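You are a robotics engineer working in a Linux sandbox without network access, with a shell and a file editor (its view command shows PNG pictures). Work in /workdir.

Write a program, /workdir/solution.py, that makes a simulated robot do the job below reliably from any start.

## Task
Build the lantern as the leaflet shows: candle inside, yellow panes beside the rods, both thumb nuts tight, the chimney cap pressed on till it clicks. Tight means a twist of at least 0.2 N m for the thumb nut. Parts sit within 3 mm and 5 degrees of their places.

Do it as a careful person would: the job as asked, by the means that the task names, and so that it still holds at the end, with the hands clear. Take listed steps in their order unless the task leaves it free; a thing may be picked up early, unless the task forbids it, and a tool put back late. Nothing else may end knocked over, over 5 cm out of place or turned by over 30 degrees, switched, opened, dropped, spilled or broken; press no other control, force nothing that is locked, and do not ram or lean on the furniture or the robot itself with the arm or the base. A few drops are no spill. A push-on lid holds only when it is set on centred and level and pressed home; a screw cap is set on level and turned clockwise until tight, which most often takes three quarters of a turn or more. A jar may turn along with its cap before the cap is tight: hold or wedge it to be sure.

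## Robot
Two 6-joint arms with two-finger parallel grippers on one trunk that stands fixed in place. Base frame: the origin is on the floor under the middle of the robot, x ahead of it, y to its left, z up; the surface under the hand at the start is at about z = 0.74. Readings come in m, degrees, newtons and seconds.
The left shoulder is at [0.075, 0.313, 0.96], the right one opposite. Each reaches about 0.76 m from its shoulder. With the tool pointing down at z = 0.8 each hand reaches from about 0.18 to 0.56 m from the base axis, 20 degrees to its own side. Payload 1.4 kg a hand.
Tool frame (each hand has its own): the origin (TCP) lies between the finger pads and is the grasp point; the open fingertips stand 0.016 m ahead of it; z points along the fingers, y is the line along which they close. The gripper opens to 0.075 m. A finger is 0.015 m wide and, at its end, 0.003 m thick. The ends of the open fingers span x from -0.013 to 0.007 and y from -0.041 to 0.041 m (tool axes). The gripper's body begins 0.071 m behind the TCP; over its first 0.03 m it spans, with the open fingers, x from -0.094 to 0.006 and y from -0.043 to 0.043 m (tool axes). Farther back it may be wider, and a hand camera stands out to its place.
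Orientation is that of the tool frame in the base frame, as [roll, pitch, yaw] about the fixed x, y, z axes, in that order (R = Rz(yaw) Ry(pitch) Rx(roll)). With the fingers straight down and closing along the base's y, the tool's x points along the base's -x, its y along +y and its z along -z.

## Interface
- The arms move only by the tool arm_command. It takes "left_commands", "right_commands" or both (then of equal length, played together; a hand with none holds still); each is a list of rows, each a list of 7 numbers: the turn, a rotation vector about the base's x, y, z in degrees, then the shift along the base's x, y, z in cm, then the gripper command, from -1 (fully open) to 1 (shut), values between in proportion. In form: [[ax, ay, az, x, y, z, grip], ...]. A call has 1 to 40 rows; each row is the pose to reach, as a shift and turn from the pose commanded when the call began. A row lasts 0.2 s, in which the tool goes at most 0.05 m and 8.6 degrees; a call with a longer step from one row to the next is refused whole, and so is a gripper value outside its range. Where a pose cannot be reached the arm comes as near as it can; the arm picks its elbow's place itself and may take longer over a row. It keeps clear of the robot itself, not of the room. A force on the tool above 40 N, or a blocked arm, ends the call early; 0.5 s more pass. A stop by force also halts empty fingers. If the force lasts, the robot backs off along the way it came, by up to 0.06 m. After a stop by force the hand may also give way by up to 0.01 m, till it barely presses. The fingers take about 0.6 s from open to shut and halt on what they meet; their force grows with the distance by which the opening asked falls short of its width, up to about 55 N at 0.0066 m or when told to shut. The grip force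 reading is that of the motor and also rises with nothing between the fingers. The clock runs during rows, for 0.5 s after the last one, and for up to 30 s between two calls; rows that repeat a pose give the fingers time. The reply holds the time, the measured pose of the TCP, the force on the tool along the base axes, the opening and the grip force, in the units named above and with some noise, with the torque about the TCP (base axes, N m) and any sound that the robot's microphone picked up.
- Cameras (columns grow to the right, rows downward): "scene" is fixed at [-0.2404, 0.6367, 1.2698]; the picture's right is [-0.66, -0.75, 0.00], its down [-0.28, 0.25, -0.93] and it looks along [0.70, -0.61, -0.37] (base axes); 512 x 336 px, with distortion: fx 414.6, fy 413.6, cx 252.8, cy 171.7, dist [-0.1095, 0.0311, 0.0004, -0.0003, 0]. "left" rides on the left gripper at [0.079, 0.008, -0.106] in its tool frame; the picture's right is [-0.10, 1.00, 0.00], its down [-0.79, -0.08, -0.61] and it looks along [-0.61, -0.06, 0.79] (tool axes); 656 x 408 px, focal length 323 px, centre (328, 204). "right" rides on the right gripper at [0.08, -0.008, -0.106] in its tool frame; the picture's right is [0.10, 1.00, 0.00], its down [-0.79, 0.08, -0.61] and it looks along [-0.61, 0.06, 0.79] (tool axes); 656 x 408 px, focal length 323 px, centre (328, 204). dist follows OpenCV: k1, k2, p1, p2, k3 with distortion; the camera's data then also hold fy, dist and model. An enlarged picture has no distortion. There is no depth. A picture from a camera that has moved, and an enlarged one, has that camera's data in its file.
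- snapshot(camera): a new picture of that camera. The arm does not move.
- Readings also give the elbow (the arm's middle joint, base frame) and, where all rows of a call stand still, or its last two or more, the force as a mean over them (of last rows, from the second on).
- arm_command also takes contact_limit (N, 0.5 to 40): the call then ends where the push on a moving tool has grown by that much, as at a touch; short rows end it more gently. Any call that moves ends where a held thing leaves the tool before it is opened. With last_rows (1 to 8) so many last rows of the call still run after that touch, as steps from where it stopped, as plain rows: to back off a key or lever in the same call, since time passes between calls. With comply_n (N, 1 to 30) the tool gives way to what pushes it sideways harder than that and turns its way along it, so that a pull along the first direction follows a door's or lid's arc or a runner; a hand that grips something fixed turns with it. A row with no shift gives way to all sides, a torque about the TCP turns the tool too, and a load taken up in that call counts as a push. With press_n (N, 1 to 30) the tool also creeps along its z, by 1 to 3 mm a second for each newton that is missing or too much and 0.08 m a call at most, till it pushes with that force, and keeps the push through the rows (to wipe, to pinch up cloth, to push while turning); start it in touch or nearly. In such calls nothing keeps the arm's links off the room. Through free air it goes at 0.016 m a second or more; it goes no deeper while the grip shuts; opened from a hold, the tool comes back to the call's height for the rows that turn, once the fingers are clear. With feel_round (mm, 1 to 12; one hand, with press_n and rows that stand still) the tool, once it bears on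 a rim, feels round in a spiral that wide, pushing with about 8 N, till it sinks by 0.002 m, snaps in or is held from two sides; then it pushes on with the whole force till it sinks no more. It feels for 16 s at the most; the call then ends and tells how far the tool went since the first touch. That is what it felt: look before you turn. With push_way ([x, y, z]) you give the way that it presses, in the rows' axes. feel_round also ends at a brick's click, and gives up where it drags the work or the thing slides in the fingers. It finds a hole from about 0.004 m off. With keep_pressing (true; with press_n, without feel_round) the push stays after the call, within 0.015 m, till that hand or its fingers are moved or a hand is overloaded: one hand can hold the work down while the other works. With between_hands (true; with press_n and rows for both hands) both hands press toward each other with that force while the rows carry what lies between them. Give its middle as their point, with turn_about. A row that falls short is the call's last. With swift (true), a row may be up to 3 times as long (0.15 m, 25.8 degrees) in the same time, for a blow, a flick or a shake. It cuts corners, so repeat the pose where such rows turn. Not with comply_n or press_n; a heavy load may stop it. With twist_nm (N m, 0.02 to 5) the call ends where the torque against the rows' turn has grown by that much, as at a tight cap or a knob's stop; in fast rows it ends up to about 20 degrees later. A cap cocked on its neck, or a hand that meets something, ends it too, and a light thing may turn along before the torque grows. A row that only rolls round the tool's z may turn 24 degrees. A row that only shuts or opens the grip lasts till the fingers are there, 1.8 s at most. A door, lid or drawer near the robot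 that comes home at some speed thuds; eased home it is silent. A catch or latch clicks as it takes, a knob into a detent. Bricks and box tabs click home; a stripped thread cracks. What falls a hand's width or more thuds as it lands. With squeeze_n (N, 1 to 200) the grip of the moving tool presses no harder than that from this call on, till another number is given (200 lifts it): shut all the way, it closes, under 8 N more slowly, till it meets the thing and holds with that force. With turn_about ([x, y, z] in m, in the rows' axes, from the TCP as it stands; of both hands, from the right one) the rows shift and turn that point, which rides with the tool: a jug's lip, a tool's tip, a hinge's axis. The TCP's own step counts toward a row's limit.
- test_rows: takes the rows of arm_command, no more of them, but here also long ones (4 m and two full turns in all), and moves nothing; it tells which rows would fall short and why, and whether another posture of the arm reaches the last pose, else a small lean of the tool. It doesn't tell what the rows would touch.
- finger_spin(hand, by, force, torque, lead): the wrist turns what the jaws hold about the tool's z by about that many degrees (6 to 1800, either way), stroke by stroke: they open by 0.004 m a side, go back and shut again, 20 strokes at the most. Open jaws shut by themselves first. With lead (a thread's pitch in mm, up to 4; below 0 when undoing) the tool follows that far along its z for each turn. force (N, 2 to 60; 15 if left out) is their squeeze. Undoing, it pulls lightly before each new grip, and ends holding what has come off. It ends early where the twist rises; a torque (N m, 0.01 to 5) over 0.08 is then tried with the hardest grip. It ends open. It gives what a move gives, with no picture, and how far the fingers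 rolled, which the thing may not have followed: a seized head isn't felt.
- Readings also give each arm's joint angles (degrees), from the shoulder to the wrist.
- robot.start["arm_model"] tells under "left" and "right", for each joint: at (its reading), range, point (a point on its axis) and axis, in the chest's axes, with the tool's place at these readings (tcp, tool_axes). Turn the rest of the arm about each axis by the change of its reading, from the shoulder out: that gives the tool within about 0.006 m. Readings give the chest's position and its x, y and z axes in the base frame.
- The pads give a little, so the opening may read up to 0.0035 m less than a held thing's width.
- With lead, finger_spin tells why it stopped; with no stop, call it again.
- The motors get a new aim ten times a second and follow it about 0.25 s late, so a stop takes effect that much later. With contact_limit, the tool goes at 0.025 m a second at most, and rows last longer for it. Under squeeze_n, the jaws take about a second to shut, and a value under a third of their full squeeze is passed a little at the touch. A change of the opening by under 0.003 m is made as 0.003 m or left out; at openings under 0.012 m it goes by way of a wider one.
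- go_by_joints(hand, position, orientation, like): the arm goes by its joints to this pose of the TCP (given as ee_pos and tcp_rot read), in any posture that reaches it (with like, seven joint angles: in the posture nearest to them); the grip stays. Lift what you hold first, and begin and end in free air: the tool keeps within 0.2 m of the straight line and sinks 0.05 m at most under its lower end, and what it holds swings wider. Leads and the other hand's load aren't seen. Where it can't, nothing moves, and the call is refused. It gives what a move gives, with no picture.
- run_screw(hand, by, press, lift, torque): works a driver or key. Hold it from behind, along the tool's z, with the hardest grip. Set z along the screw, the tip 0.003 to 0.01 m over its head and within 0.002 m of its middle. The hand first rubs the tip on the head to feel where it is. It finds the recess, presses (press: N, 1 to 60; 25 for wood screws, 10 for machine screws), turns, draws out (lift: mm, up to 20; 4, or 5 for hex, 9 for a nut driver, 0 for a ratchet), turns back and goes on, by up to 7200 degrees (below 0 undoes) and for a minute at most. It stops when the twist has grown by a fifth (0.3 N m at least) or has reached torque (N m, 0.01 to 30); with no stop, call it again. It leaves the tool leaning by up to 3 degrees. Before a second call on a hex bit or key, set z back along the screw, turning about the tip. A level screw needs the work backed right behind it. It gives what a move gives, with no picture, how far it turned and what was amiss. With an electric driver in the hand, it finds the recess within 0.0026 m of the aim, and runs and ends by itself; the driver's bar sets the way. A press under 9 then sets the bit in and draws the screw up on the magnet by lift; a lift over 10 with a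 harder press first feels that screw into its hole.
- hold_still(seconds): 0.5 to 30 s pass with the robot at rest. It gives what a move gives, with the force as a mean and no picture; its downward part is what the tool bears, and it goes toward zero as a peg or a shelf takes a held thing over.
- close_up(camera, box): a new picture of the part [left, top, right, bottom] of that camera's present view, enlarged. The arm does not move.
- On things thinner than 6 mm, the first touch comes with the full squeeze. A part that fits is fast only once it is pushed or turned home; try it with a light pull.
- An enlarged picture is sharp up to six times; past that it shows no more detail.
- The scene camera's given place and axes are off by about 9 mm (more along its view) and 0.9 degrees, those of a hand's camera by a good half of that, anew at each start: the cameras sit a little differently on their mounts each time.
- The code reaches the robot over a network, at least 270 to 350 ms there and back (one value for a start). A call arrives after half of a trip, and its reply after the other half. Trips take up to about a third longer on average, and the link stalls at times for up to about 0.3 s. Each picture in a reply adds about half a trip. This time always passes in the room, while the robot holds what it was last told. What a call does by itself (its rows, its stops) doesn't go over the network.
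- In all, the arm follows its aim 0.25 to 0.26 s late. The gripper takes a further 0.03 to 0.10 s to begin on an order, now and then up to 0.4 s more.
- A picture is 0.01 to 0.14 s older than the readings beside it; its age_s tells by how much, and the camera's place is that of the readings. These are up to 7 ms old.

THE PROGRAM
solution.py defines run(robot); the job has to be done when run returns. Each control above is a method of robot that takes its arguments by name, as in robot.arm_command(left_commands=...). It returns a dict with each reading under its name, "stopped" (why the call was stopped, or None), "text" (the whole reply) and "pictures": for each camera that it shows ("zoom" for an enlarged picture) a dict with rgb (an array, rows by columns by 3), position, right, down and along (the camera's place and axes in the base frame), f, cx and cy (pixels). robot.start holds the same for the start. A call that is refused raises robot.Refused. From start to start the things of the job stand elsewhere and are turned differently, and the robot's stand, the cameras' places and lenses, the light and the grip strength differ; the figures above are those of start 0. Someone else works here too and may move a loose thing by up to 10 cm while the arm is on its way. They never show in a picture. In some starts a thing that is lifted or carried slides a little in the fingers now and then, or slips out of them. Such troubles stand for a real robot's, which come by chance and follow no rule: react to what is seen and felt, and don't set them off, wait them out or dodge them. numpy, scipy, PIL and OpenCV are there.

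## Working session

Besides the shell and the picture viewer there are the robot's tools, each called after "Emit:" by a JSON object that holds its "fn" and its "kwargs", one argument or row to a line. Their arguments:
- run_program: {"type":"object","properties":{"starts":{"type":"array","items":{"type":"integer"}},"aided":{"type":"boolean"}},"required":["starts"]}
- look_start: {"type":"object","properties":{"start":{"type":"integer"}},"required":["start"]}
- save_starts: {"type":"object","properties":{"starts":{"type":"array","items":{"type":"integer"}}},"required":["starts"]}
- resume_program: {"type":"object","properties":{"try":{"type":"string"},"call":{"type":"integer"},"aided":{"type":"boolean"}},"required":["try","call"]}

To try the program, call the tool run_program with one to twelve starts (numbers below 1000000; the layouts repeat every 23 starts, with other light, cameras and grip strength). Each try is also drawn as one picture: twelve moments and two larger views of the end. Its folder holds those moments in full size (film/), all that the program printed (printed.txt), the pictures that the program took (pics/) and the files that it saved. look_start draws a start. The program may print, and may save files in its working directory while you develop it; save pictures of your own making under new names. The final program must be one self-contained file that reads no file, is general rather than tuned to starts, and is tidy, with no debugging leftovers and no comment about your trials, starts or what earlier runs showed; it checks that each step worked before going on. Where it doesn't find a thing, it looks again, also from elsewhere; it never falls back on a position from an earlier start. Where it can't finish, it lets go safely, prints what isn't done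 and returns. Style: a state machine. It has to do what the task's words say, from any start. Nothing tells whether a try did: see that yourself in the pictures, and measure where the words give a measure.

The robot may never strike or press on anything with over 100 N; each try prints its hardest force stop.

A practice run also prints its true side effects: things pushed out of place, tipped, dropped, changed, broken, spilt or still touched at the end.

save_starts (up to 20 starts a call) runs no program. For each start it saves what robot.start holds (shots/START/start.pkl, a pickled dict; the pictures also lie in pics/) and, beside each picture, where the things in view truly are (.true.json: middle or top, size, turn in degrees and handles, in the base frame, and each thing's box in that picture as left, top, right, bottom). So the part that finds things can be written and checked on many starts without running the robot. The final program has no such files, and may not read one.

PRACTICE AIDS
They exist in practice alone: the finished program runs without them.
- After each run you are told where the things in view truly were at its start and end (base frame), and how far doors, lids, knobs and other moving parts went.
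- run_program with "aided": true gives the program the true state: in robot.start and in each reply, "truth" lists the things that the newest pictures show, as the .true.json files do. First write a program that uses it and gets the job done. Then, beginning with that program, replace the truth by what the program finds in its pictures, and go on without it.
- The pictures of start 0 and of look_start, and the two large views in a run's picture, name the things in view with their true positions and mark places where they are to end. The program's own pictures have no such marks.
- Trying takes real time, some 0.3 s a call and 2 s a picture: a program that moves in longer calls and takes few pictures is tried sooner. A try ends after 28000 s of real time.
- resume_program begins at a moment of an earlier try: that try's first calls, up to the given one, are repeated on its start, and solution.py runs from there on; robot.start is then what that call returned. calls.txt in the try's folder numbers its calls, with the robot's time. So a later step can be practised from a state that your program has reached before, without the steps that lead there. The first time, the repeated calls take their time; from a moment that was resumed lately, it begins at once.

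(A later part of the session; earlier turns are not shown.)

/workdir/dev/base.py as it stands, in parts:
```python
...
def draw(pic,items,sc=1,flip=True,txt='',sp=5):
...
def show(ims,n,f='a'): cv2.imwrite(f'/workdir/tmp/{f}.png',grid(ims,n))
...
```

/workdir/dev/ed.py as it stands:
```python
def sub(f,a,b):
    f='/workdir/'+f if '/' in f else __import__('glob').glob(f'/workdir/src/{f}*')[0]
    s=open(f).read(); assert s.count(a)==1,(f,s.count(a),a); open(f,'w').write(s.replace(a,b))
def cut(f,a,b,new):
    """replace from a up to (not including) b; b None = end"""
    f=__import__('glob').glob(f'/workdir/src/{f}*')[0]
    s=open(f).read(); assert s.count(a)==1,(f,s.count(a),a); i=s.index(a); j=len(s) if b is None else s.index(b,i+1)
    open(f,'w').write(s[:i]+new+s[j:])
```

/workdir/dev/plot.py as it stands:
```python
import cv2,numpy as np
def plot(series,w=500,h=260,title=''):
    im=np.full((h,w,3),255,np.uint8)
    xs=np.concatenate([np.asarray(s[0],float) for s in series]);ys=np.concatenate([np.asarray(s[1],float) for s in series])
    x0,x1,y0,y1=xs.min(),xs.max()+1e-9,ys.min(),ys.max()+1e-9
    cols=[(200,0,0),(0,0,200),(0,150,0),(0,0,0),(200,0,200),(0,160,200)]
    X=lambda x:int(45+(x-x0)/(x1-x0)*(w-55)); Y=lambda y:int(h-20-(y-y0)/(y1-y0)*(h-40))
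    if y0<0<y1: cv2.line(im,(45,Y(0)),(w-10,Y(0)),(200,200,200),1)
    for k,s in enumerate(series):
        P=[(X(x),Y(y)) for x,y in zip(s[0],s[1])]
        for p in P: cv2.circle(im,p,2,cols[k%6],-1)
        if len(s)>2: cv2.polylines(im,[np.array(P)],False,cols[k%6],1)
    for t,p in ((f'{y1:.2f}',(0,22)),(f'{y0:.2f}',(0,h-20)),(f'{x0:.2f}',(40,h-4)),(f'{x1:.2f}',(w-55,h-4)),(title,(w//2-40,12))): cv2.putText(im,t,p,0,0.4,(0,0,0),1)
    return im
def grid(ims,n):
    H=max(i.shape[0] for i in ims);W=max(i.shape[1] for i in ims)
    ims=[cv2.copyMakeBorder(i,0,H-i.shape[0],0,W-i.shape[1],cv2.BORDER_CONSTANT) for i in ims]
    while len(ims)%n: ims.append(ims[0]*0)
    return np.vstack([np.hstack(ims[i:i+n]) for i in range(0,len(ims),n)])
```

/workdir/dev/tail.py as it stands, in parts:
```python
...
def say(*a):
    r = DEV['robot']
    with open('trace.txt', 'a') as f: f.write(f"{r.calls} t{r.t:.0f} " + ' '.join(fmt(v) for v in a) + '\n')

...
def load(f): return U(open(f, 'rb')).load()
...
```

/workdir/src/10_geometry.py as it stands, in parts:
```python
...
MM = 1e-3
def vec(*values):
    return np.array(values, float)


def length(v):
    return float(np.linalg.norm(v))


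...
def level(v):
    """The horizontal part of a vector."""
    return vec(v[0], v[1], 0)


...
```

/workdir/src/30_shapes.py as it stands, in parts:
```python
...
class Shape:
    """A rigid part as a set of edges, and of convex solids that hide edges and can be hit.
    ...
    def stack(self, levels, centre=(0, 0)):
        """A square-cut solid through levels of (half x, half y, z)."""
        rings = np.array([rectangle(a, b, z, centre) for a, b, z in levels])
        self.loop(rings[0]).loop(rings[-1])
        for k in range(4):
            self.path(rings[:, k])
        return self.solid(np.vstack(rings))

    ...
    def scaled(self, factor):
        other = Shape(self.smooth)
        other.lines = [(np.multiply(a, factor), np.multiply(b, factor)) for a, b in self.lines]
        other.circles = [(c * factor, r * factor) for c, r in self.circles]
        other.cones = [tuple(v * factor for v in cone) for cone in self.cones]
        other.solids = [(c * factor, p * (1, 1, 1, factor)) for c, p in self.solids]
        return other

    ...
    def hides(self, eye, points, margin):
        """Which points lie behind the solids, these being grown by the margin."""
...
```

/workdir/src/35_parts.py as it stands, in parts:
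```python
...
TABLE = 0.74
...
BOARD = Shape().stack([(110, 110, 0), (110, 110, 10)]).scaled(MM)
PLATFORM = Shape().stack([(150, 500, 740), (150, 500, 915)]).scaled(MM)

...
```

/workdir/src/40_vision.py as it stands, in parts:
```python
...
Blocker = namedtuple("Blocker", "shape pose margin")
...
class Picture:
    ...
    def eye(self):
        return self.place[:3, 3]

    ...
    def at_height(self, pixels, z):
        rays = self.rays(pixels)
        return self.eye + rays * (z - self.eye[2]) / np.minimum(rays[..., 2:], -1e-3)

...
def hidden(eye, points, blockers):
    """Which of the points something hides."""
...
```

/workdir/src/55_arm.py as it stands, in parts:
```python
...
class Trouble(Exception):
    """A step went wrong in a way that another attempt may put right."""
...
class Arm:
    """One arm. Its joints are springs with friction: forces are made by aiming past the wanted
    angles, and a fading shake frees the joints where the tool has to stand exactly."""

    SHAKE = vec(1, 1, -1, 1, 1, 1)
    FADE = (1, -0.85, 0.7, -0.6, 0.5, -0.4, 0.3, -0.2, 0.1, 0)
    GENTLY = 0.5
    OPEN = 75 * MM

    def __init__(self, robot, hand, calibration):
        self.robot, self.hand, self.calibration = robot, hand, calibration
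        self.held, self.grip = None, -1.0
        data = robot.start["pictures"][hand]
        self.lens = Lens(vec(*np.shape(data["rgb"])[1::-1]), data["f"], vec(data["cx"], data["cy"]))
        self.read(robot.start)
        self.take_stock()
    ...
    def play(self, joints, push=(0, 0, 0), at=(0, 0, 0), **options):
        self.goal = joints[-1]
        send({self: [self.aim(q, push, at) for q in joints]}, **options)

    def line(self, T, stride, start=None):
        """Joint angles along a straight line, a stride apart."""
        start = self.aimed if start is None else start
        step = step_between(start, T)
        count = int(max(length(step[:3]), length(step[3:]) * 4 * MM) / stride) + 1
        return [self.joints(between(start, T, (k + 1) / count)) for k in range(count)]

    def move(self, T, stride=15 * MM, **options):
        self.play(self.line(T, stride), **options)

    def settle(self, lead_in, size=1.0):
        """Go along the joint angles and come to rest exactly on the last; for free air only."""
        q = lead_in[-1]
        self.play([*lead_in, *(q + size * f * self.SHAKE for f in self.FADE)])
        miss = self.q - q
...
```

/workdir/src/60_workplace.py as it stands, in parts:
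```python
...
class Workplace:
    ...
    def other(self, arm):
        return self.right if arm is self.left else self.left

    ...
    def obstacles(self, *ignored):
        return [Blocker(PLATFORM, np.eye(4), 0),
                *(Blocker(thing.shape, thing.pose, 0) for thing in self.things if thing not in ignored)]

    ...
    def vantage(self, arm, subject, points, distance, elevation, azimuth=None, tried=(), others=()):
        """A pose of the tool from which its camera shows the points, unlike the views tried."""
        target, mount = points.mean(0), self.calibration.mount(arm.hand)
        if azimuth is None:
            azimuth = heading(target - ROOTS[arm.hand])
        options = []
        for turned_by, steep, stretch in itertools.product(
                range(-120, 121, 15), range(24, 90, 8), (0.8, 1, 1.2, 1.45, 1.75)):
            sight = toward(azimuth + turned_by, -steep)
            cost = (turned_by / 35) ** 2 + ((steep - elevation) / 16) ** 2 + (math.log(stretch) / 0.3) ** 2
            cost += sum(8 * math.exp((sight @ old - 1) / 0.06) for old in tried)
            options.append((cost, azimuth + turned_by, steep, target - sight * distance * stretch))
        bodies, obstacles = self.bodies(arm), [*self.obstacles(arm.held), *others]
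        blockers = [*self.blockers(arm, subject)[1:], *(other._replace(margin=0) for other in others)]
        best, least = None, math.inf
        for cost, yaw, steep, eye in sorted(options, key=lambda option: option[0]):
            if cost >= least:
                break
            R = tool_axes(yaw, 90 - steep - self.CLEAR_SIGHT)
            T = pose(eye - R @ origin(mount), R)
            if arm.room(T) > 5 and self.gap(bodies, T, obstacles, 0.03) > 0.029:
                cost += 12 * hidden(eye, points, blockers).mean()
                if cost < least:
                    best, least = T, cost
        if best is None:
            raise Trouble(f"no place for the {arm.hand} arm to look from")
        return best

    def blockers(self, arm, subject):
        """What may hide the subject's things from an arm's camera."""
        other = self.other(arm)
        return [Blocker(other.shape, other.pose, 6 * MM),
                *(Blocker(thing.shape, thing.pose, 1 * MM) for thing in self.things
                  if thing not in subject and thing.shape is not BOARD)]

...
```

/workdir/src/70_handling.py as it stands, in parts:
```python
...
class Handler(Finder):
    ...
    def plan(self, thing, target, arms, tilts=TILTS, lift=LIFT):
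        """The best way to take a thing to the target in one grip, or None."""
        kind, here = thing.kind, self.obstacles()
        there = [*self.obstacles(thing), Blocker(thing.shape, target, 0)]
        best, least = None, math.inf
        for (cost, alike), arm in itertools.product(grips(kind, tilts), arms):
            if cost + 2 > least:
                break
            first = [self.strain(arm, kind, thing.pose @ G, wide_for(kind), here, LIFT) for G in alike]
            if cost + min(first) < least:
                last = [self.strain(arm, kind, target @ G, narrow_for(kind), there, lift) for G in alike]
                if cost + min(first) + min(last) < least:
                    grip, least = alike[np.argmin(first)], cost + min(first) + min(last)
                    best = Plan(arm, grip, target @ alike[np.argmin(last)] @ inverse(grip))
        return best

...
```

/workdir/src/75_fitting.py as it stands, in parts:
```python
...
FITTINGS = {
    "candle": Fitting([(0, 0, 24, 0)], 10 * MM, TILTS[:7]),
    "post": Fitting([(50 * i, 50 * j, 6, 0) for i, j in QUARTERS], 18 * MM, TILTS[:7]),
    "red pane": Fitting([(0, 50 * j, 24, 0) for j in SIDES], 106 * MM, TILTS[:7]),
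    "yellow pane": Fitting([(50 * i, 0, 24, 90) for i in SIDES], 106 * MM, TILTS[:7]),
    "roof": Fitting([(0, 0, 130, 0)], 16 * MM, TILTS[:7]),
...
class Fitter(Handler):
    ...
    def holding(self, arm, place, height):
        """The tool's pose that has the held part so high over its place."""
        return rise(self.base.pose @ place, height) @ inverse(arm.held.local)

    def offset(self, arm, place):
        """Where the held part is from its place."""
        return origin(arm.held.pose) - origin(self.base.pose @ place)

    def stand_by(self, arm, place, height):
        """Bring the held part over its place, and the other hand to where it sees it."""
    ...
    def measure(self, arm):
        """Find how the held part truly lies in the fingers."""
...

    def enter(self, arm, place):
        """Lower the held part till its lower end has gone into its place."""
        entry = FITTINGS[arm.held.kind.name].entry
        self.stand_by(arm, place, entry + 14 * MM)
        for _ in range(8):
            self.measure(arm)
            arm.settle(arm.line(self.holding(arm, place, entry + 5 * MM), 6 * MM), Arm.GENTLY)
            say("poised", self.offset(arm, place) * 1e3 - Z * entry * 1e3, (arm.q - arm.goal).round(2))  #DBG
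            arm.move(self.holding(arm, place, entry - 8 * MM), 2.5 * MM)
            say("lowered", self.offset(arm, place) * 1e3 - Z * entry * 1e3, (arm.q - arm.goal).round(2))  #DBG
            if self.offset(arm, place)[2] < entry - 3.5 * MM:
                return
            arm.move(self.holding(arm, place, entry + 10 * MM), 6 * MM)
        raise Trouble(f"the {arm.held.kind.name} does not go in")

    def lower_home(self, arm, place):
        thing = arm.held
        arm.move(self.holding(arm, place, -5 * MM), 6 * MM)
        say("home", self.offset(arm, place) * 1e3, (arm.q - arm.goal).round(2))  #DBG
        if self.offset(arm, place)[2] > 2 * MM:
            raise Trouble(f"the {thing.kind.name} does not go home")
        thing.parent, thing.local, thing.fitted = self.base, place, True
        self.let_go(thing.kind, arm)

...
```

```bash
cd /workdir && cat dev/main.py dev/build.py dev/ed.py dev/v.py dev/lay.py t r; cat tmp/layouts.txt | head -40
```

```text
def against_truth(w, thing, T):
    """the fitted pose's centre relative to the base, less the true one (base axes, mm)"""
    b = truth('lantern base'); nm = {'post': 'grooved post', 'red pane': 'red glass', 'yellow pane': 'yellow glass', 'candle': 'candle', 'roof': 'lantern roof', 'nut': 'thumb nut', 'cap': 'chimney cap'}[thing.kind.name]
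    ts = truth(nm)
    if not b or not ts: return ''
    rel = apply(T, thing.shape.middle) - w.base.centre
    t = min(ts, key=lambda t: length(np.subtract(t['centre'], b[0]['centre']) - rel))
    return f"vs truth {((rel - np.subtract(t['centre'], b[0]['centre'])) * 1e3).round(1)} tilt {t.get('tilt')}"

def checkpoint(job, name, *more):
    os.makedirs('ck', exist_ok=True); job.more = more
    dump(job, f"ck/{DEV['robot'].calls}.pkl"); say('=====', name)

def run(robot):
    robot = DEV['robot'] = Wrap(robot)
    try:
        if 'ck' in CONFIG:
            job = load('/workdir/runs/' + CONFIG['ck'] + '.pkl'); robot.calls = int(CONFIG['ck'].split('/')[-1])
            if 'do' in CONFIG: exec(open(f"/workdir/dev/{CONFIG['do']}.py").read(), globals(), globals().update(job=job, robot=robot) or globals())
            state = CONFIG.get('state', getattr(job, 'state', 'draw_base'))
        else:
            job, state = Job(robot), 'survey'
        while state != 'done' and state != CONFIG.get('until'):
            job.state = state; checkpoint(job, state)
            state = getattr(job, state)()
        job.state = state; checkpoint(job, state)
    except Exception:
        import traceback; say(traceback.format_exc())
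    print(' ' * 2500)
"""build.py [final] [key=value ...]: writes /workdir/solution.py"""
import glob,sys,json,re
src=''
for f in sorted(glob.glob('/workdir/src/*.py')): src+=('\n\n' if src else '')+open(f).read().rstrip('\n')+'\n'
args=dict(a.split('=',1) if '=' in a else (a,1) for a in sys.argv[1:])
if 'final' in args:
    src=''.join(l for l in src.splitlines(True) if '#DBG' not in l)
else:
    src+=open('/workdir/dev/tail.py').read().replace("json.load(open('/workdir/dev/config.json'))",repr(args))
    src+='\n'+open('/workdir/dev/'+args.get('main','main')+'.py').read()
compile(src,'solution.py','exec'); open('/workdir/solution.py','w').write(src); print(len(src.splitlines()),'lines')
def sub(f,a,b):
    f='/workdir/'+f if '/' in f else __import__('glob').glob(f'/workdir/src/{f}*')[0]
    s=open(f).read(); assert s.count(a)==1,(f,s.count(a),a); open(f,'w').write(s.replace(a,b))
def cut(f,a,b,new):
    """replace from a up to (not including) b; b None = end"""
    f=__import__('glob').glob(f'/workdir/src/{f}*')[0]
    s=open(f).read(); assert s.count(a)==1,(f,s.count(a),a); i=s.index(a); j=len(s) if b is None else s.index(b,i+1)
    open(f,'w').write(s[:i]+new+s[j:])
"""v.py RUN ncols scale pattern... : draws saved fits"""
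from base import *
ims=[]
for run in sys.argv[1].split(','):
  for d in sorted(glob.glob(f'/workdir/runs/{run}')):
    for pat in sys.argv[4:]:
        for f in sorted(glob.glob(f'{d}/dbg/*{pat}*.pkl')):
            label,ps,shape,fit,more,tr=load(f)
            for p in ps:
                items=[(shape,fit.pose)] if fit else []
                ims.append(draw(p,items,float(sys.argv[3]),txt=d.split('start')[-1]+' '+os.path.basename(f)[:-4]+(f' {fit.share:.2f}' if fit else '')))
show(ims,int(sys.argv[2]))
"""layouts from the true files, as a Handler with a stub robot"""
from base import *
class Stub:
    def __init__(s,st): s.start=st; s.calls=0
def truths(n):
    out=[]
    for f in sorted(glob.glob(f'/workdir/shots/{n}/pics/*.true.json')):
        for t in json.load(open(f))['things']:
            if not any(t['name']==o['name'] and length(np.subtract(t['centre'],o['centre']))<0.004 for o in out): out.append(t)
    return out
def world(n,cls=None):
    st=pickle.load(open(f'/workdir/shots/{n}/start.pkl','rb')); w=(cls or Handler)(Stub(st)); ts=truths(n)
    g=lambda k:[t for t in ts if k in t['name']]
    b=g('lantern base')[0]; w.things.append(Thing(KINDS['base'],np.eye(4),w.calibration)); w.calibration.place_base(flat_pose(*b['centre'][:2],TABLE,b['yaw']))
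    posts=np.array(sorted(t['centre'] for t in g('grooved post'))); yaw=heading(posts[-1]-posts[0]); R=turn(Z*yaw)
    assert len(posts)==4,n
    c=posts.mean(0)+R[:,1]*.066
    rack=Thing(KINDS['rack'],flat_pose(c[0],c[1],TABLE,yaw)); w.things.append(rack)
    for x in RACK_ROW:
        w.things.append(Thing(KINDS['post'], pose(vec(x, -66, 10) * MM), rack))
        w.things.append(Thing(KINDS['red pane' if x > 0 else 'yellow pane'], flat_pose(x * MM, 40 * MM, 10 * MM, 90), rack))
    for k,nm in (('lantern roof','roof'),('parts board','board'),('thumb nut','nut'),('chimney cap','cap'),('candle','candle')):
        for t in g(k):
            kind=KINDS[nm]; R=turn(Z*t['yaw'])@turn(Y*t['tilt'])
            w.things.append(Thing(kind,pose(t['centre']-R@kind.shape.middle,R)))
    for arm in w.arms:
        arm.q=arm.goal=arm.joints(pose((0.29, ROOTS[arm.hand][1], 1.04), tool_axes(0, 20)))
    w.ts=ts
    return w
#!/bin/bash
# t [n] [run]: tail of the newest trace
d=${2:-$(ls -d /workdir/runs/* | tail -1)}; echo $d; tail -n ${1:-60} $d/trace.txt | grep -v '^    \|^  File' | cut -c1-${W:-260}
#!/bin/bash
# r [n] hand [run]: tail of the newest replies, one hand
d=${3:-$(ls -d /workdir/runs/* | tail -1)}; h=${2:-left}; o=right; [ $h = right ] && o=left
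grep -v 'snapshot\|close_up' $d/replies.txt | tail -n ${1:-6} | sed -E "s/\| ${o}_[^|]*//g; s/${h}_//g; s/\| tcp_rot[^|]*//" | cut -c1-${W:-420}
--- 0 [0.2365, 0.4901, 0.9651] [0.3169, -0.1086, 0.9654] [0.0001, 0.0, 0.9598] [-0.2404  0.6367  1.2698]
   chimney cap [0.479, -0.353, 0.757] [0.034, 0.034, 0.024] 7.0 22
   lantern base [0.486, 0.076, 0.813] [0.188, 0.134, 0.146] -106.0 0
   lantern roof [0.603, -0.239, 0.781] [0.188, 0.134, 0.062] -95.0 0
   pillar candle [0.371, -0.104, 0.77] [0.038, 0.038, 0.06] -67.0 0
   square parts board [0.568, -0.236, 0.745] [0.22, 0.22, 0.01] -95.0 0
   teal t-shirt [0.503, 0.589, 0.772] None None None
   thumb nut [0.39, -0.193, 0.747] [0.026, 0.026, 0.015] 150.0 0
   thumb nut [0.491, -0.257, 0.757] [0.026, 0.026, 0.015] 85.0 0
   gro [0.453, 0.258] -90.0 gro [0.499, 0.258] -90.0 gro [0.545, 0.258] -90.0 gro [0.591, 0.258] -90.0 red [0.543, 0.364] -90.0 red [0.589, 0.364] -90.0 yel [0.454, 0.364] -90.0 yel [0.5, 0.364] -90.0
--- 1 [0.238, 0.4917, 0.9645] [0.3208, -0.0901, 0.9648] [-0.0001, -0.0001, 0.9599] [ 0.2016 -0.8988  1.1265]
   chimney cap [0.446, -0.32, 0.758] [0.034, 0.034, 0.024] 8.0 25
   lantern base [0.475, 0.079, 0.813] [0.188, 0.134, 0.146] -76.0 0
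   lantern roof [0.632, -0.312, 0.781] [0.188, 0.134, 0.062] -157.0 0
   pillar candle [0.4, -0.108, 0.77] [0.038, 0.038, 0.06] -123.0 0
   square parts board [0.565, -0.227, 0.745] [0.22, 0.22, 0.01] -88.0 0
   teal t-shirt [0.503, 0.589, 0.772] None None None
   thumb nut [0.491, -0.256, 0.757] [0.026, 0.026, 0.015] 92.0 0
   thumb nut [0.503, -0.176, 0.757] [0.026, 0.026, 0.015] 30.0 0
   gro [0.441, 0.264] -98.0 gro [0.486, 0.258] -98.0 gro [0.532, 0.251] -98.0 gro [0.577, 0.245] -98.0 red [0.545, 0.356] -98.0 red [0.591, 0.35] -98.0 yel [0.457, 0.369] -98.0 yel [0.503, 0.363] -98.0
--- 2 [0.2599, 0.4632, 0.9908] [0.3051, -0.138, 1.0121] [-0.0001, 0.0, 0.9601] [ 0.1141 -0.8396  1.1901]
   chimney cap [0.494, -0.414, 0.752] [0.034, 0.034, 0.024] 11.0 0
   lantern base [0.494, 0.018, 0.813] [0.188, 0.134, 0.146] -111.0 0
   lantern roof [0.646, -0.326, 0.781] [0.188, 0.134, 0.062] 176.0 0
   pillar candle [0.415, -0.225, 0.77] [0.038, 0.038, 0.06] 141.0 0
   square parts board [0.56, -0.26, 0.745] [0.22, 0.22, 0.01] -90.0 0
   teal t-shirt [0.503, 0.539, 0.772] None None None
   thumb nut [0.485, -0.287, 0.757] [0.026, 0.026, 0.015] 90.0 0
   thumb nut [0.501, -0.243, 0.757] [0.026, 0.026, 0.015] 38.0 0
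   gro [0.466, 0.182] -81.0 gro [0.512, 0.189] -81.0 gro [0.557, 0.197] -81.0 gro [0.603, 0.204] -81.0 red [0.539, 0.301] -81.0 red [0.584, 0.308] -81.0 yel [0.451, 0.287] -81.0 yel [0.497, 0.294] -81.0
--- 3 [0.2479, 0.4861, 0.9999] [0.3091, -0.1192, 0.9655] [-0.0, -0.0001, 0.96] [0.2474 0.9036 1.2772]
   chimney cap [0.489, -0.341, 0.752] [0.034, 0.034, 0.024] -132.0 0
   lantern base [0.466, 0.041, 0.813] [0.188, 0.134, 0.146] -108.0 0
   lantern roof [0.644, -0.244, 0.781] [0.188, 0.134, 0.062] 98.0 0
   pillar candle [0.524, -0.171, 0.78] [0.038, 0.038, 0.06] 169.0 0
   square parts board [0.55, -0.202, 0.745] [0.22, 0.22, 0.01] -88.0 0
   teal t-shirt [0.503, 0.589, 0.772] None None None
   thumb nut [0.419, -0.193, 0.747] [0.026, 0.026, 0.015] 139.0 0
   thumb nut [0.476, -0.232, 0.757] [0.026, 0.026, 0.015] 92.0 0
   gro [0.482, 0.251] -91.0 gro [0.528, 0.251] -91.0 gro [0.574, 0.25] -91.0 gro [0.62, 0.25] -91.0 red [0.573, 0.356] -91.0 red [0.619, 0.356] -91.0 yel [0.484, 0.357] -91.0 yel [0.53, 0.356] -91.0
```

```bash
cd /workdir && cat dev/tail.py dev/base.py; ./t 60 runs/020_start0; ls runs/020_start0 runs/020_start0/dbg runs/020_start0/ck
```

```text
# ---------------------------------------------------------------- development only
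import pickle, os, json, time, sys, io
np.set_printoptions(precision=4, suppress=True, linewidth=200)
CONFIG = json.load(open('/workdir/dev/config.json'))
DEV = {}

class Wrap:
    def __init__(s, r):
        s.r, s.start, s.calls, s.Refused, s.truth, s.last = r, r.start, 0, r.Refused, r.start.get('truth'), r.start
        s.t = r.start.get('t', 0)
    def __getattr__(s, name):
        if name.startswith('__'): raise AttributeError(name)
        def call(**kw):
            s.calls += 1
            rep = getattr(s.r, name)(**kw)
            if 't' in rep: s.t = rep['t']; s.last = rep
            if rep.get('truth'): s.truth = rep['truth']
            with open('replies.txt', 'a') as f:
                f.write(f"#{s.calls} {name} " + str({k: (len(v) if k.endswith('commands') else v) for k, v in kw.items()}) + ' ' + ' | '.join(
                    l for l in rep['text'].split('\n') if not any(w in l for w in ('elbow', 'chest', 'allow a turn'))) [:900] + '\n')
            return rep
        return call

class Quiet(tuple):
    def __str__(s): return ""

def fmt(v):
    if isinstance(v, np.ndarray) and v.shape == (4, 4): return f"[{(origin(v)*1e3).round(1)} yaw {yaw_of(v):.1f} lean {lean_of(v):.1f}]"
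    if isinstance(v, np.ndarray) and v.shape == (6,): return str((v * [1e3, 1e3, 1e3, 1, 1, 1]).round(2))
    if isinstance(v, float): return f"{v:.4g}"
    return str(v)

def say(*a):
    r = DEV['robot']
    with open('trace.txt', 'a') as f: f.write(f"{r.calls} t{r.t:.0f} " + ' '.join(fmt(v) for v in a) + '\n')

class P(pickle.Pickler):
    def persistent_id(s, o):
        if isinstance(o, Wrap): return 'robot'
        if isinstance(o, Kind): return 'kind:' + o.name
        if isinstance(o, (Shape, type)) or (callable(o) and getattr(o, '__module__', None) == __name__ and not hasattr(o, '__self__')):
            for k, v in globals().items():
                if v is o: return 'g:' + k
        return None
class U(pickle.Unpickler):
    def persistent_load(s, k):
        return DEV.get('robot') if k == 'robot' else KINDS[k[5:]] if k.startswith('kind:') else globals()[k[2:]]
def dump(o, f):
    with open(f, 'wb') as h: P(h).dump(o)
def load(f): return U(open(f, 'rb')).load()
Picture.__getstate__ = lambda s: dict(data=dict(rgb=cv2.imencode('.png', s.rgb)[1], f=s.f, cx=s.centre[0] + .5, cy=s.centre[1] + .5), place=s.place, slack=s.slack,
                                      blockers=s.blockers, clear=cv2.imencode('.png', s.clear)[1], tag=getattr(s, 'tag', None))
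def _set(s, d):
    d['data']['rgb'] = cv2.imdecode(d['data']['rgb'], 1); s.__init__(d['data'], d['place'], d['slack'])
    s.blockers, s.clear, s.tag = d['blockers'], cv2.imdecode(d['clear'], 0), d['tag']
Picture.__setstate__ = _set
Shape.__getstate__ = lambda s: {k: getattr(s, k) for k in ('lines', 'circles', 'cones', 'solids', 'smooth')}
Shape.smooth = False

def note(label, pictures, shape, fit, *more):
    if 'robot' not in DEV: return
    n = DEV['robot'].calls
    say(label, *((f"share {fit.share:.2f} n {fit.count}", fit.pose) if fit else ('none',)), *more)
    os.makedirs('dbg', exist_ok=True)
    dump((label, pictures, shape, fit, more, DEV['robot'].truth), f"dbg/{n:03d}_{label.replace(' ', '_')}.pkl")

def checkpoint(job, name):
    os.makedirs('ck', exist_ok=True)
    dump(job, f"ck/{DEV['robot'].calls}.pkl"); say('=====', name)

def truth(name): return [t for t in DEV['robot'].truth or [] if name in t['name']]
import glob,pickle,json,sys,os,time
for _f in sorted(glob.glob('/workdir/src/*.py')): exec(compile(open(_f).read(),_f,'exec'))
sys.path.insert(0,'/workdir/dev')
from plot import plot,grid
np.set_printoptions(precision=4,suppress=True,linewidth=200)
def campose(p): return pose(p['position'],Rotation.from_matrix(np.c_[p['right'],p['down'],p['along']]).as_matrix())
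def loadpic(run,k):
    f=glob.glob(f'/workdir/runs/{run}/pics/{k:03d}_*.png')[0]
    d=json.load(open(f[:-4]+'.json')); d['rgb']=cv2.imread(f)[:,:,::-1].copy(); return d
def pic(run,k,slack=.002):
    d=loadpic(run,k); return Picture(d,campose(d),slack)
def draw(pic,items,sc=1,flip=True,txt='',sp=5):
    im=cv2.resize(pic.rgb[:,:,::-1],None,fx=sc,fy=sc,interpolation=cv2.INTER_CUBIC if sc>=1 else cv2.INTER_AREA)
    cols=[(0,0,255),(255,0,255),(255,128,0),(255,255,255),(0,255,255)]
    for i,it in enumerate(items):
        shape,T=it[:2]; P,W=facing_edges(pic,shape,T,sp/min(sc,1))
        U=pic.pixels(apply(T,P))
        for u in U[pic.shows(U)]: 
            v=(u+0.5)*sc-0.5
            cv2.circle(im,(int(round(v[0]*16)),int(round(v[1]*16))),10,cols[i%5],-1,cv2.LINE_AA,4)
    if flip: im=im[::-1,::-1].copy()
    cv2.putText(im,txt,(3,14),0,0.5,(0,255,255),1)
    return im
def show(ims,n,f='a'): cv2.imwrite(f'/workdir/tmp/{f}.png',grid(ims,n))
def bundle(make,params,views,fixed=(),reaches=(10,6,4,3,2),prior=None,psd=1.0):
    """views: list of [[(picture,key,offset)],T,blockers]; make(key,**params) (mm); fits parameters and poses"""
    names=[k for k in params if k not in fixed]; p0=dict(params)
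    for reach in reaches:
        cache={}
        def shp(key,k=None,e=0):
            if (key,k,e) not in cache: cache[key,k,e]=make(key,**({**params,k:params[k]+e} if k else params))
            return cache[key,k,e]
        data=[]
        for vi,(pics,T,others) in enumerate(views):
            for pic,key in pics:
                sh=shp(key); eye=apply(inverse(T),pic.eye); sp=6*length(sh.middle-eye)/pic.f
                P,W=sh.samples(eye,sp); px,n=edge_pixels(pic,T,P,W)
                keep=pic.shows(px)&~sh.hides(eye,2*P-eye if sh.smooth else P,-0.12e-3)&(np.abs((W*unit(P-eye)).sum(1))<.985)
                for o in others:
                    bk=inverse(o.pose); keep&=~o.shape.hides(apply(bk,pic.eye),apply(bk@T,P),o.margin)
                if not keep.any(): continue
                px,n=px[keep],n[keep]; off,_=pic.edges_near(px,n,reach)
                off=np.take_along_axis(off,np.abs(off).argmin(1)[:,None],1)[:,0]
                m=EdgeMatch.__new__(EdgeMatch); m.picture,m.points,m.normals=pic,P[keep],n
                Jp=m.rates(T); Js=[]
                for k in names:
                    for e in (1e-4,-1e-4):
                        P2,_=shp(key,k,e).samples(eye,sp)
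                        if len(P2)==len(P): break
                    Js.append(((pic.pixels(apply(T,P2[keep]))-px)*n).sum(1)/e if len(P2)==len(P) else 0*off)
                ok=np.abs(off)<1e3; data.append((vi,np.c_[Jp,np.array(Js).T][ok],off[ok]))
        nv=6*len(views); x=np.zeros(nv+len(names))
        for it in range(8):
            H=np.diag(np.r_[np.tile(1/np.square(prior[1]) if prior else [1e4]*3+[0.1]*3,len(views)),[1/psd**2]*len(names)]); b=np.zeros(len(x))
            if prior: b[:nv]=np.diag(H)[:nv]*np.concatenate([step_between(v[1],t) for v,t in zip(views,prior[0])])
            R=[]
            for vi,J,r in data:
                ix=np.r_[6*vi:6*vi+6,nv:len(x)]; e=r-J@x[ix]; R.append(e)
                w=1/(1+(e/max(0.6,reach*0.25))**2)**2; H[np.ix_(ix,ix)]+=J.T@(J*w[:,None]); b[ix]+=J.T@(w*r)
            x=np.linalg.solve(H,b)
        for vi,v in enumerate(views): v[1]=nudged(v[1],x[6*vi:6*vi+6])
        for k,d in zip(names,x[nv:]): params[k]+=d
    sd=np.sqrt(np.diag(np.linalg.inv(H)))[nv:]
    print('median resid %.2f'%np.median(np.abs(np.concatenate(R))),' '.join(f'{k}={params[k]:.2f}({s:.2f})' for k,s in zip(names,sd)))
    return params
exec(compile(open('/workdir/dev/tail.py').read().replace("json.load(open('/workdir/dev/config.json'))","{}"),'tail','exec'))
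def rundir(r):
    g=sorted(glob.glob(f'/workdir/runs/{r}*')); return g[-1]
runs/020_start0
56 t126 ===== draw_base
56 t126 base miss [ 134.8  -171.29    0.      0.      0.     -3.98]
58 t135 anchor share 0.95 n 517 [[481.4  75.7 740.4] yaw 74.0 lean 0.1] [-0.32 -0.95  0.42 -0.13 -0.06 -0.07] 
60 t141 anchor share 0.97 n 550 [[480.4  76.3 741.1] yaw 73.8 lean 0.2] [ 0.07  0.46  1.06  0.1  -0.21 -0.15] 
61 t147 at grasp [ 0.18 -0.21  1.04  0.19 -0.08 -0.15]
63 t149 shut 0.0126 [0.33 0.46 0.86 0.   0.23 0.02]
64 t154 at grasp [ 0.31  0.46 -0.22 -0.02 -0.07  0.07]
66 t156 shut 0.0126 [-0.06 -0.92 -0.61  0.26 -0.09 -0.1 ]
67 t158 slide [[439.5  75.1 740. ] yaw 74.1 lean 0.0] 6.672 [ 0.86  1.43  0.89 -0.41 -0.45 -0.95] [-2.61 -2.24  2.47 -0.   -1.63  0.38] [0.0128, 0.0128]
68 t160 slide [[403.3  71.5 740. ] yaw 74.2 lean 0.0] 6.791 [ 1.06  0.77  1.73 -0.63 -0.79 -1.4 ] [-1.88 -1.27  3.13  0.05 -1.26  1.07] [0.0128, 0.0128]
69 t162 slide [[371.9  65.5 740. ] yaw 74.5 lean 0.0] 6.808 [ 0.56 -0.24  3.33 -0.18 -0.73 -1.08] [-0.82 -0.09  3.71 -0.11 -1.33  1.79] [0.0128, 0.0128]
70 t164 slide [[345.4  57.2 740. ] yaw 74.8 lean 0.0] 6.883 [ 1.21  0.29  4.06 -0.31 -0.63 -1.27] [-0.42 -0.69  4.28  0.24 -0.99  1.1 ] [0.0128, 0.0128]
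71 t166 slide [[323.6  46.5 740. ] yaw 75.2 lean 0.0] 7.108 [ 1.7   1.15  3.56 -0.25 -0.43 -1.13] [-0.65 -2.86  5.03  0.44 -1.08  1.05] [0.0128, 0.0128]
72 t167 slide [[306.7  33.5 740. ] yaw 75.8 lean 0.0] 7.192 [ 1.79 -2.53  3.24  0.3  -0.42 -0.81] [ 0.11 -3.38  4.57  0.52 -0.94  0.41] [0.0128, 0.0128]
73 t169 slide [[294.7  18.  740. ] yaw 76.4 lean 0.0] 6.889 [-0.41 -7.48  3.94  1.74 -0.41 -0.14] [ 4.22 -1.71  3.06  0.64  0.4   0.87] [0.0128, 0.0128]
74 t171 slide [[287.4   0.2 740. ] yaw 77.2 lean 0.0] 6.698 [-0.44 -6.67  3.71  1.7  -0.26  0.87] [ 4.98 -1.88  3.27  0.73  0.87  1.35] [0.0128, 0.0128]
75 t173 slide [[285. -20. 740.] yaw 78.0 lean 0.0] 6.359 [-1.76 -6.81  4.19  1.45 -0.51  1.19] [ 7.13 -1.25  1.93  0.84  1.21  1.35] [0.0128, 0.0128]
76 t175 slide [[285. -20. 740.] yaw 78.0 lean 0.0] 6.255 [ 4.42 -1.83  2.    0.68  0.57  1.18] [-0.55 -0.38  4.57  0.14 -0.5   0.36] [0.0128, 0.0126]
82 t186 anchor share 0.96 n 534 [[284.  -19.  740.1] yaw 80.1 lean 0.1] [-1.76 -0.22  0.05 -0.12 -0.02  2.09] 
82 t186 ===== draw_base
82 t186 base miss [1.15 1.2  0.   0.   0.   0.  ]
82 t186 ===== set_candle
84 t194 refresh candle share 0.85 n 200 [[ 300.6 -270.3  740.1] yaw -30.0 lean 0.1] [-0.87 -0.78  0.09 -0.14  0.04 -0.03]
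85 t198 at grasp [-0.66 -0.22  0.51  0.    0.11 -0.09]
87 t201 shut 0.0367 [-0.09 -0.08 -0.2   0.11  0.21  0.01]
88 t203 ===== holding candle
92 t222 anchor share 0.57 n 670 [[282.3 -19.3 740. ] yaw 80.0 lean 0.2] [-0.96  1.54  0.03  0.09 -0.13 -0.07] 
93 t222 anchor share 0.96 n 552 [[284.4 -19.4 739.7] yaw 80.0 lean 0.2] [-0.69 -0.55 -0.35 -0.02 -0.21 -0.15] 
93 t222 measure candle share 0.99 n 85 [[283.6 -17.9 788.2] yaw -25.0 lean 1.6] [-0.41  0.08  0.17  0.95 -1.25 -0.  ] [ 0.53  0.61  0.74  0.4   0.46 20.  ] vs truth [-0.2  0.2  0.1] tilt 0
94 t228 poised [0.246  0.7044 5.2544] [  80.     10.   -100.     -0.     -0.07   -0.11]
95 t230 lowered [ 0.7615  0.7651 -3.1224] [  50.   -720.   -130.      0.44   -0.12   -0.08]
97 t232 anchor share 0.56 n 663 [[282.5 -19.5 740. ] yaw 80.0 lean 0.2] [-0.56  1.42  0.04  0.09 -0.17 -0.01] 
98 t232 anchor share 0.99 n 563 [[283.8 -19.6 739.9] yaw 80.0 lean 0.0] [-0.38  0.13 -0.09  0.01 -0.04  0.01] 
98 t232 measure candle share 0.98 n 85 [[283.5 -19.2 781.9] yaw -25.1 lean 0.1] [ 0.12  0.09  0.09  0.08  0.08 -0.  ] [ 0.54  0.6   0.75  0.42  0.49 20.  ] vs truth [-0.5  0.1 -0.2] tilt 1
99 t239 poised [1.1978 0.2598 5.9719] [  20.   -150.    -70.     -0.02   -0.24   -0.05]
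100 t241 lowered [ 0.9495  0.451  -5.0016] [  20.   -650.    210.     -0.06   -0.16   -0.04]
101 t242 home [ 0.7652  0.5944 -0.7737] [  70.   -660.    -70.      0.36   -0.2    -0.1 ]
104 t247 ===== set_candle
104 t247 ===== set_posts
runs/020_start0:
calls.txt
ck
dbg
film
film.png
pics
printed.txt
replies.txt
solution.py
trace.txt

runs/020_start0/ck:
104.pkl
56.pkl
82.pkl
88.pkl

runs/020_start0/dbg:
058_anchor.pkl
060_anchor.pkl
082_anchor.pkl
084_refresh_candle.pkl
092_anchor.pkl
093_anchor.pkl
093_measure_candle.pkl
097_anchor.pkl
098_anchor.pkl
098_measure_candle.pkl
```

View /workdir/start0/pics/000_scene.png

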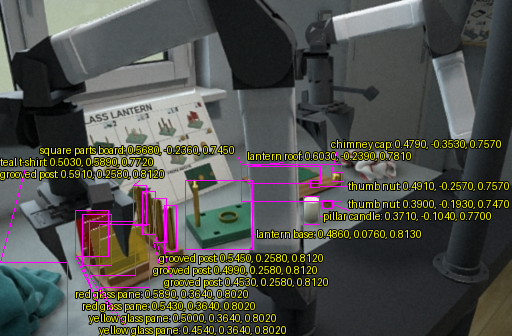

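```bash
cd /workdir/dev && cat > q1.py <<'E'
from base import *
label,ps,shape,fit,more,tr=load('/workdir/runs/020_start0/dbg/092_anchor.pkl')
p=ps[0]; print(p.eye,p.f,p.centre,p.tag)
p.blockers=[]
show([draw(p,[(shape,fit.pose),(PLATFORM,np.eye(4))],1.5)],1)
E
python3 q1.py
```

```text
[-0.0158  0.1208  1.0069] 660.9 [325.7 416.9] ('left', 92, array([-97.2371, -17.8397, 122.6533,  60.5264,  35.4936,  69.693 ]))
```

View /workdir/tmp/a.png

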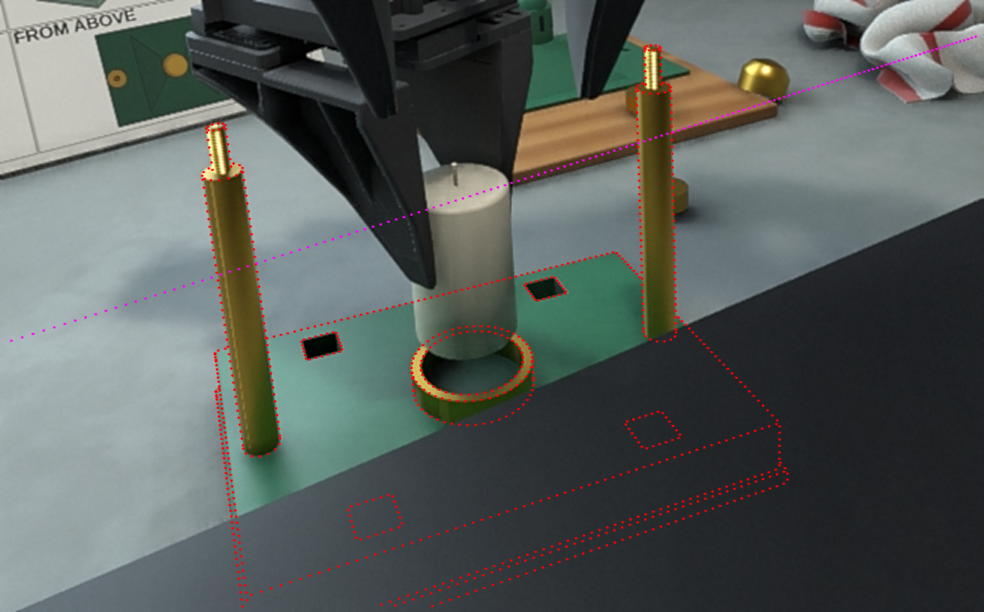

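```bash
cd /workdir/dev && cat > q1.py <<'E'
from base import *
label,ps,shape,fit,more,tr=load('/workdir/runs/020_start0/dbg/092_anchor.pkl')
p=ps[0]
px=np.array([(984,198),(680,322),(230,520),(18,610)],float); px=p.size-1-px/1.5
for z in (0.74,0.8,0.85,0.88,0.9,0.915): print(z,p.at_height(px,z)[:,:2].round(3).tolist())
E
python3 q1.py; ls ../shots/*/pics/*scene.png | head -3; cat > q2.py <<'E'
from base import *
ims=[]
for n in (1,2,3,4,5,6):
    ims.append(cv2.imread(glob.glob(f'/workdir/shots/{n}/pics/*scene.png')[0]))
show(ims,3)
E
python3 q2.py
```

```text
0.74 [[0.292, -0.34], [0.297, -0.132], [0.294, 0.074], [0.295, 0.144]]
0.8 [[0.223, -0.236], [0.226, -0.075], [0.225, 0.085], [0.225, 0.139]]
0.85 [[0.165, -0.15], [0.168, -0.028], [0.167, 0.094], [0.167, 0.134]]
0.88 [[0.13, -0.098], [0.133, 0.001], [0.132, 0.099], [0.132, 0.132]]
0.9 [[0.107, -0.064], [0.109, 0.02], [0.108, 0.102], [0.109, 0.13]]
0.915 [[0.09, -0.038], [0.092, 0.034], [0.091, 0.105], [0.091, 0.129]]
../shots/0/pics/000_scene.png
../shots/1/pics/000_scene.png
../shots/10/pics/000_scene.png
```

View /workdir/tmp/a.png

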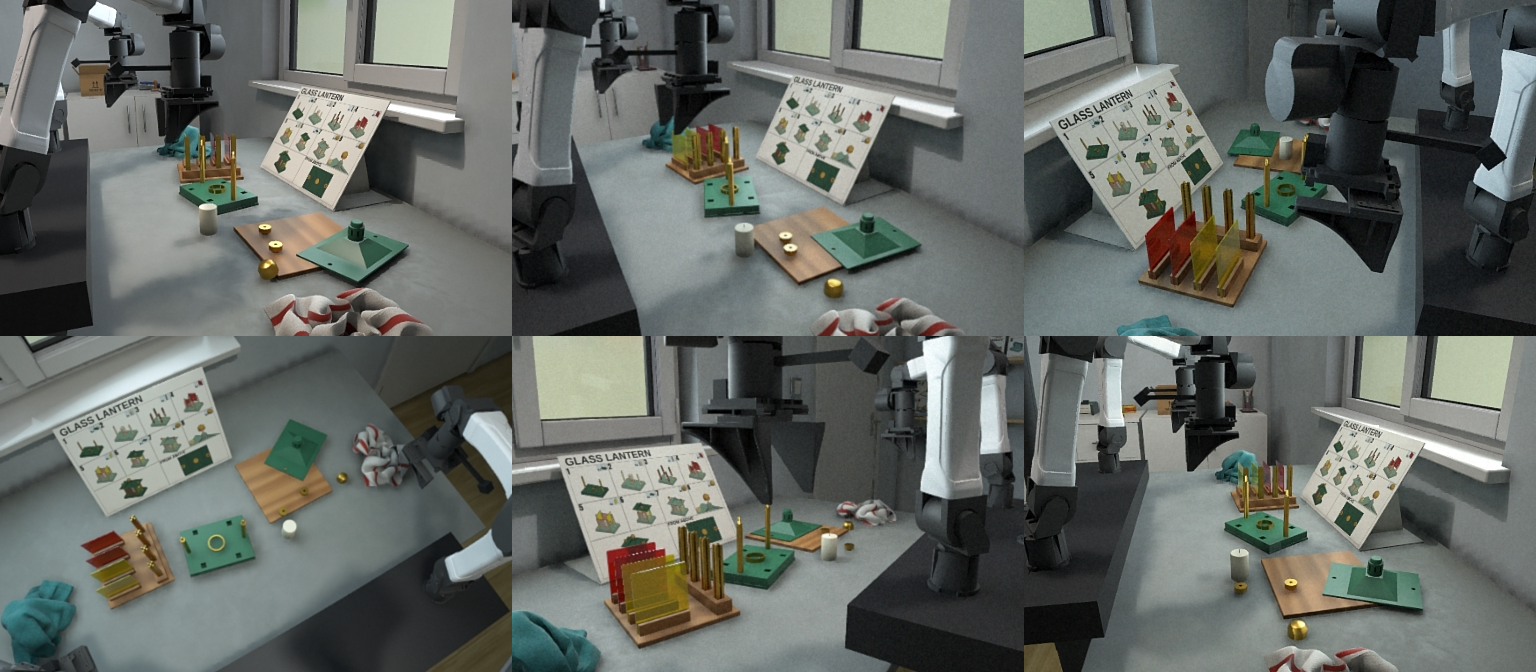

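```bash
cd /workdir
cd dev && cat > e1.py <<'E'
from ed import *
sub('35','PLATFORM = Shape().stack([(150, 500, 740), (150, 500, 915)]).scaled(MM)','PLATFORM = Shape().stack([(135, 500, 740), (135, 500, 885)]).scaled(MM)')
sub('60','return [Blocker(PLATFORM, np.eye(4), 0),\n','return [Blocker(PLATFORM, np.eye(4), 10 * MM),\n')
sub('60','''        return [Blocker(other.shape, other.pose, 6 * MM),
''','''        return [Blocker(other.shape, other.pose, 6 * MM), Blocker(PLATFORM, np.eye(4), 0),
''')
sub('60','''        best, least = None, math.inf
        for cost, yaw, steep, eye in sorted''','''        foreground = np.array([(target[0] - 0.07, target[1], TABLE)])
        best, least = None, math.inf
        for cost, yaw, steep, eye in sorted''')
sub('60','''                cost += 12 * hidden(eye, points, blockers).mean()
''','''                cost += 12 * hidden(eye, points, blockers).mean() + 6 * PLATFORM.hides(eye, foreground, 0)[0]
''')
sub('55','''    def move(self, T, stride=15 * MM, **options):
        self.play(self.line(T, stride), **options)
''','''    def move(self, T, stride=15 * MM, **options):
        """Go straight to a pose, leading each joint by what its friction would hold it back."""
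        joints = self.line(T, stride)
        lead = self.FRICTION * np.clip((joints[-1] - self.q) / 0.5, -1, 1)
        self.play([q + lead for q in joints], **options)
        self.goal = joints[-1]
''')
sub('55','''    GENTLY = 0.5
''','''    FRICTION = vec(0.15, 0.6, 0.2, 0.2, 0.1, 0.1)
    GENTLY = 0.5
''')
cut('75','    def enter(self, arm, place):','    def lower_home','''    def poise(self, arm, place, height):
        """Bring the held part to rest exactly over its place."""
        for _ in range(3):
            arm.settle(arm.line(self.holding(arm, place, height), 6 * MM), Arm.GENTLY)
            say("poised", self.offset(arm, place) * 1e3 - Z * height * 1e3, (arm.q - arm.goal).round(2).tolist())  #DBG
            if length(level(self.offset(arm, place))) < 0.7 * MM:
                break

    def enter(self, arm, place):
        """Lower the held part till its lower end has gone into its place."""
        entry = FITTINGS[arm.held.kind.name].entry
        self.stand_by(arm, place, entry + 12 * MM)
        for _ in range(8):
            self.measure(arm)
            self.poise(arm, place, entry + 4 * MM)
            arm.move(self.holding(arm, place, entry - 10 * MM), 2.5 * MM)
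            say("lowered", self.offset(arm, place) * 1e3 - Z * entry * 1e3, (arm.q - arm.goal).round(2).tolist())  #DBG
            if self.offset(arm, place)[2] < entry - 4 * MM:
                return
            arm.move(self.holding(arm, place, entry + 8 * MM), 6 * MM)
        raise Trouble(f"the {arm.held.kind.name} does not go in")

''')
sub('75','say("home", self.offset(arm, place) * 1e3, (arm.q - arm.goal).round(2))','say("home", self.offset(arm, place) * 1e3, (arm.q - arm.goal).round(2).tolist())')
E
python3 e1.py && cd .. && python3 dev/build.py ck=020_start0/ck/104
```

```text
2021 lines
```

Emit:
{"fn": "resume_program", "kwargs": {
  "try": "runs/020_start0",
  "call": 104,
  "aided": true
}}

```text
start 0: the program ran to its end; ended at 438 s after 78 calls; force stops 0; side effects: none; picture: runs/021_start0/film.png
truly, at the start (base frame, m): lantern base middle [0.486, 0.076, 0.813], turned -106.0 degrees; grooved post middle [0.591, 0.258, 0.812], turned -90.0 degrees; grooved post middle [0.545, 0.258, 0.812], turned -90.0 degrees; grooved post middle [0.499, 0.258, 0.812], turned -90.0 degrees; grooved post middle [0.453, 0.258, 0.812], turned -90.0 degrees; red glass pane middle [0.589, 0.364, 0.802], turned -90.0 degrees; red glass pane middle [0.543, 0.364, 0.802], turned -90.0 degrees; yellow glass pane middle [0.5, 0.364, 0.802], turned -90.0 degrees; yellow glass pane middle [0.454, 0.364, 0.802], turned -90.0 degrees; pillar candle middle [0.371, -0.104, 0.77], turned -67.0 degrees; lantern roof middle [0.603, -0.239, 0.781], turned -95.0 degrees; thumb nut middle [0.39, -0.193, 0.747], turned 150.0 degrees; thumb nut middle [0.491, -0.257, 0.757], turned 85.0 degrees; chimney cap middle [0.479, -0.353, 0.757], turned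 7.0 degrees; teal t-shirt middle [0.503, 0.589, 0.772], its own corners (two of the hem, then the upper outer ends) [[0.424, 0.585, 0.741], [0.496, 0.593, 0.741], [0.552, 0.491, 0.741], [0.448, 0.666, 0.741]], the middle of its top edge [0.587, 0.567, 0.745], 20% lying open; square parts board middle [0.568, -0.236, 0.745], turned -95.0 degrees
truly, at the end (base frame, m): lantern base middle [0.288, -0.019, 0.813], turned -100.0 degrees; grooved post middle [0.248, 0.039, 0.808], turned 170.0 degrees; grooved post middle [0.23, -0.06, 0.808], turned 170.0 degrees; grooved post middle [0.346, 0.021, 0.808], turned -100.0 degrees; grooved post middle [0.329, -0.077, 0.808], turned 169.0 degrees; red glass pane middle [0.589, 0.364, 0.802], turned -90.0 degrees; red glass pane middle [0.543, 0.364, 0.802], turned -90.0 degrees; yellow glass pane middle [0.5, 0.364, 0.802], turned -90.0 degrees; yellow glass pane middle [0.454, 0.364, 0.802], turned -90.0 degrees; pillar candle middle [0.289, -0.019, 0.794], turned -94.0 degrees; lantern roof middle [0.603, -0.239, 0.781], turned -95.0 degrees; thumb nut middle [0.39, -0.193, 0.747], turned 150.0 degrees; thumb nut middle [0.491, -0.257, 0.757], turned 85.0 degrees; chimney cap middle [0.479, -0.353, 0.757], turned 7.0 degrees; square parts board middle [0.568, -0.236, 0.745], turned -95.0 degrees; pane stand middle [0.522, 0.324, 0.757], turned -90.0 degrees
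```

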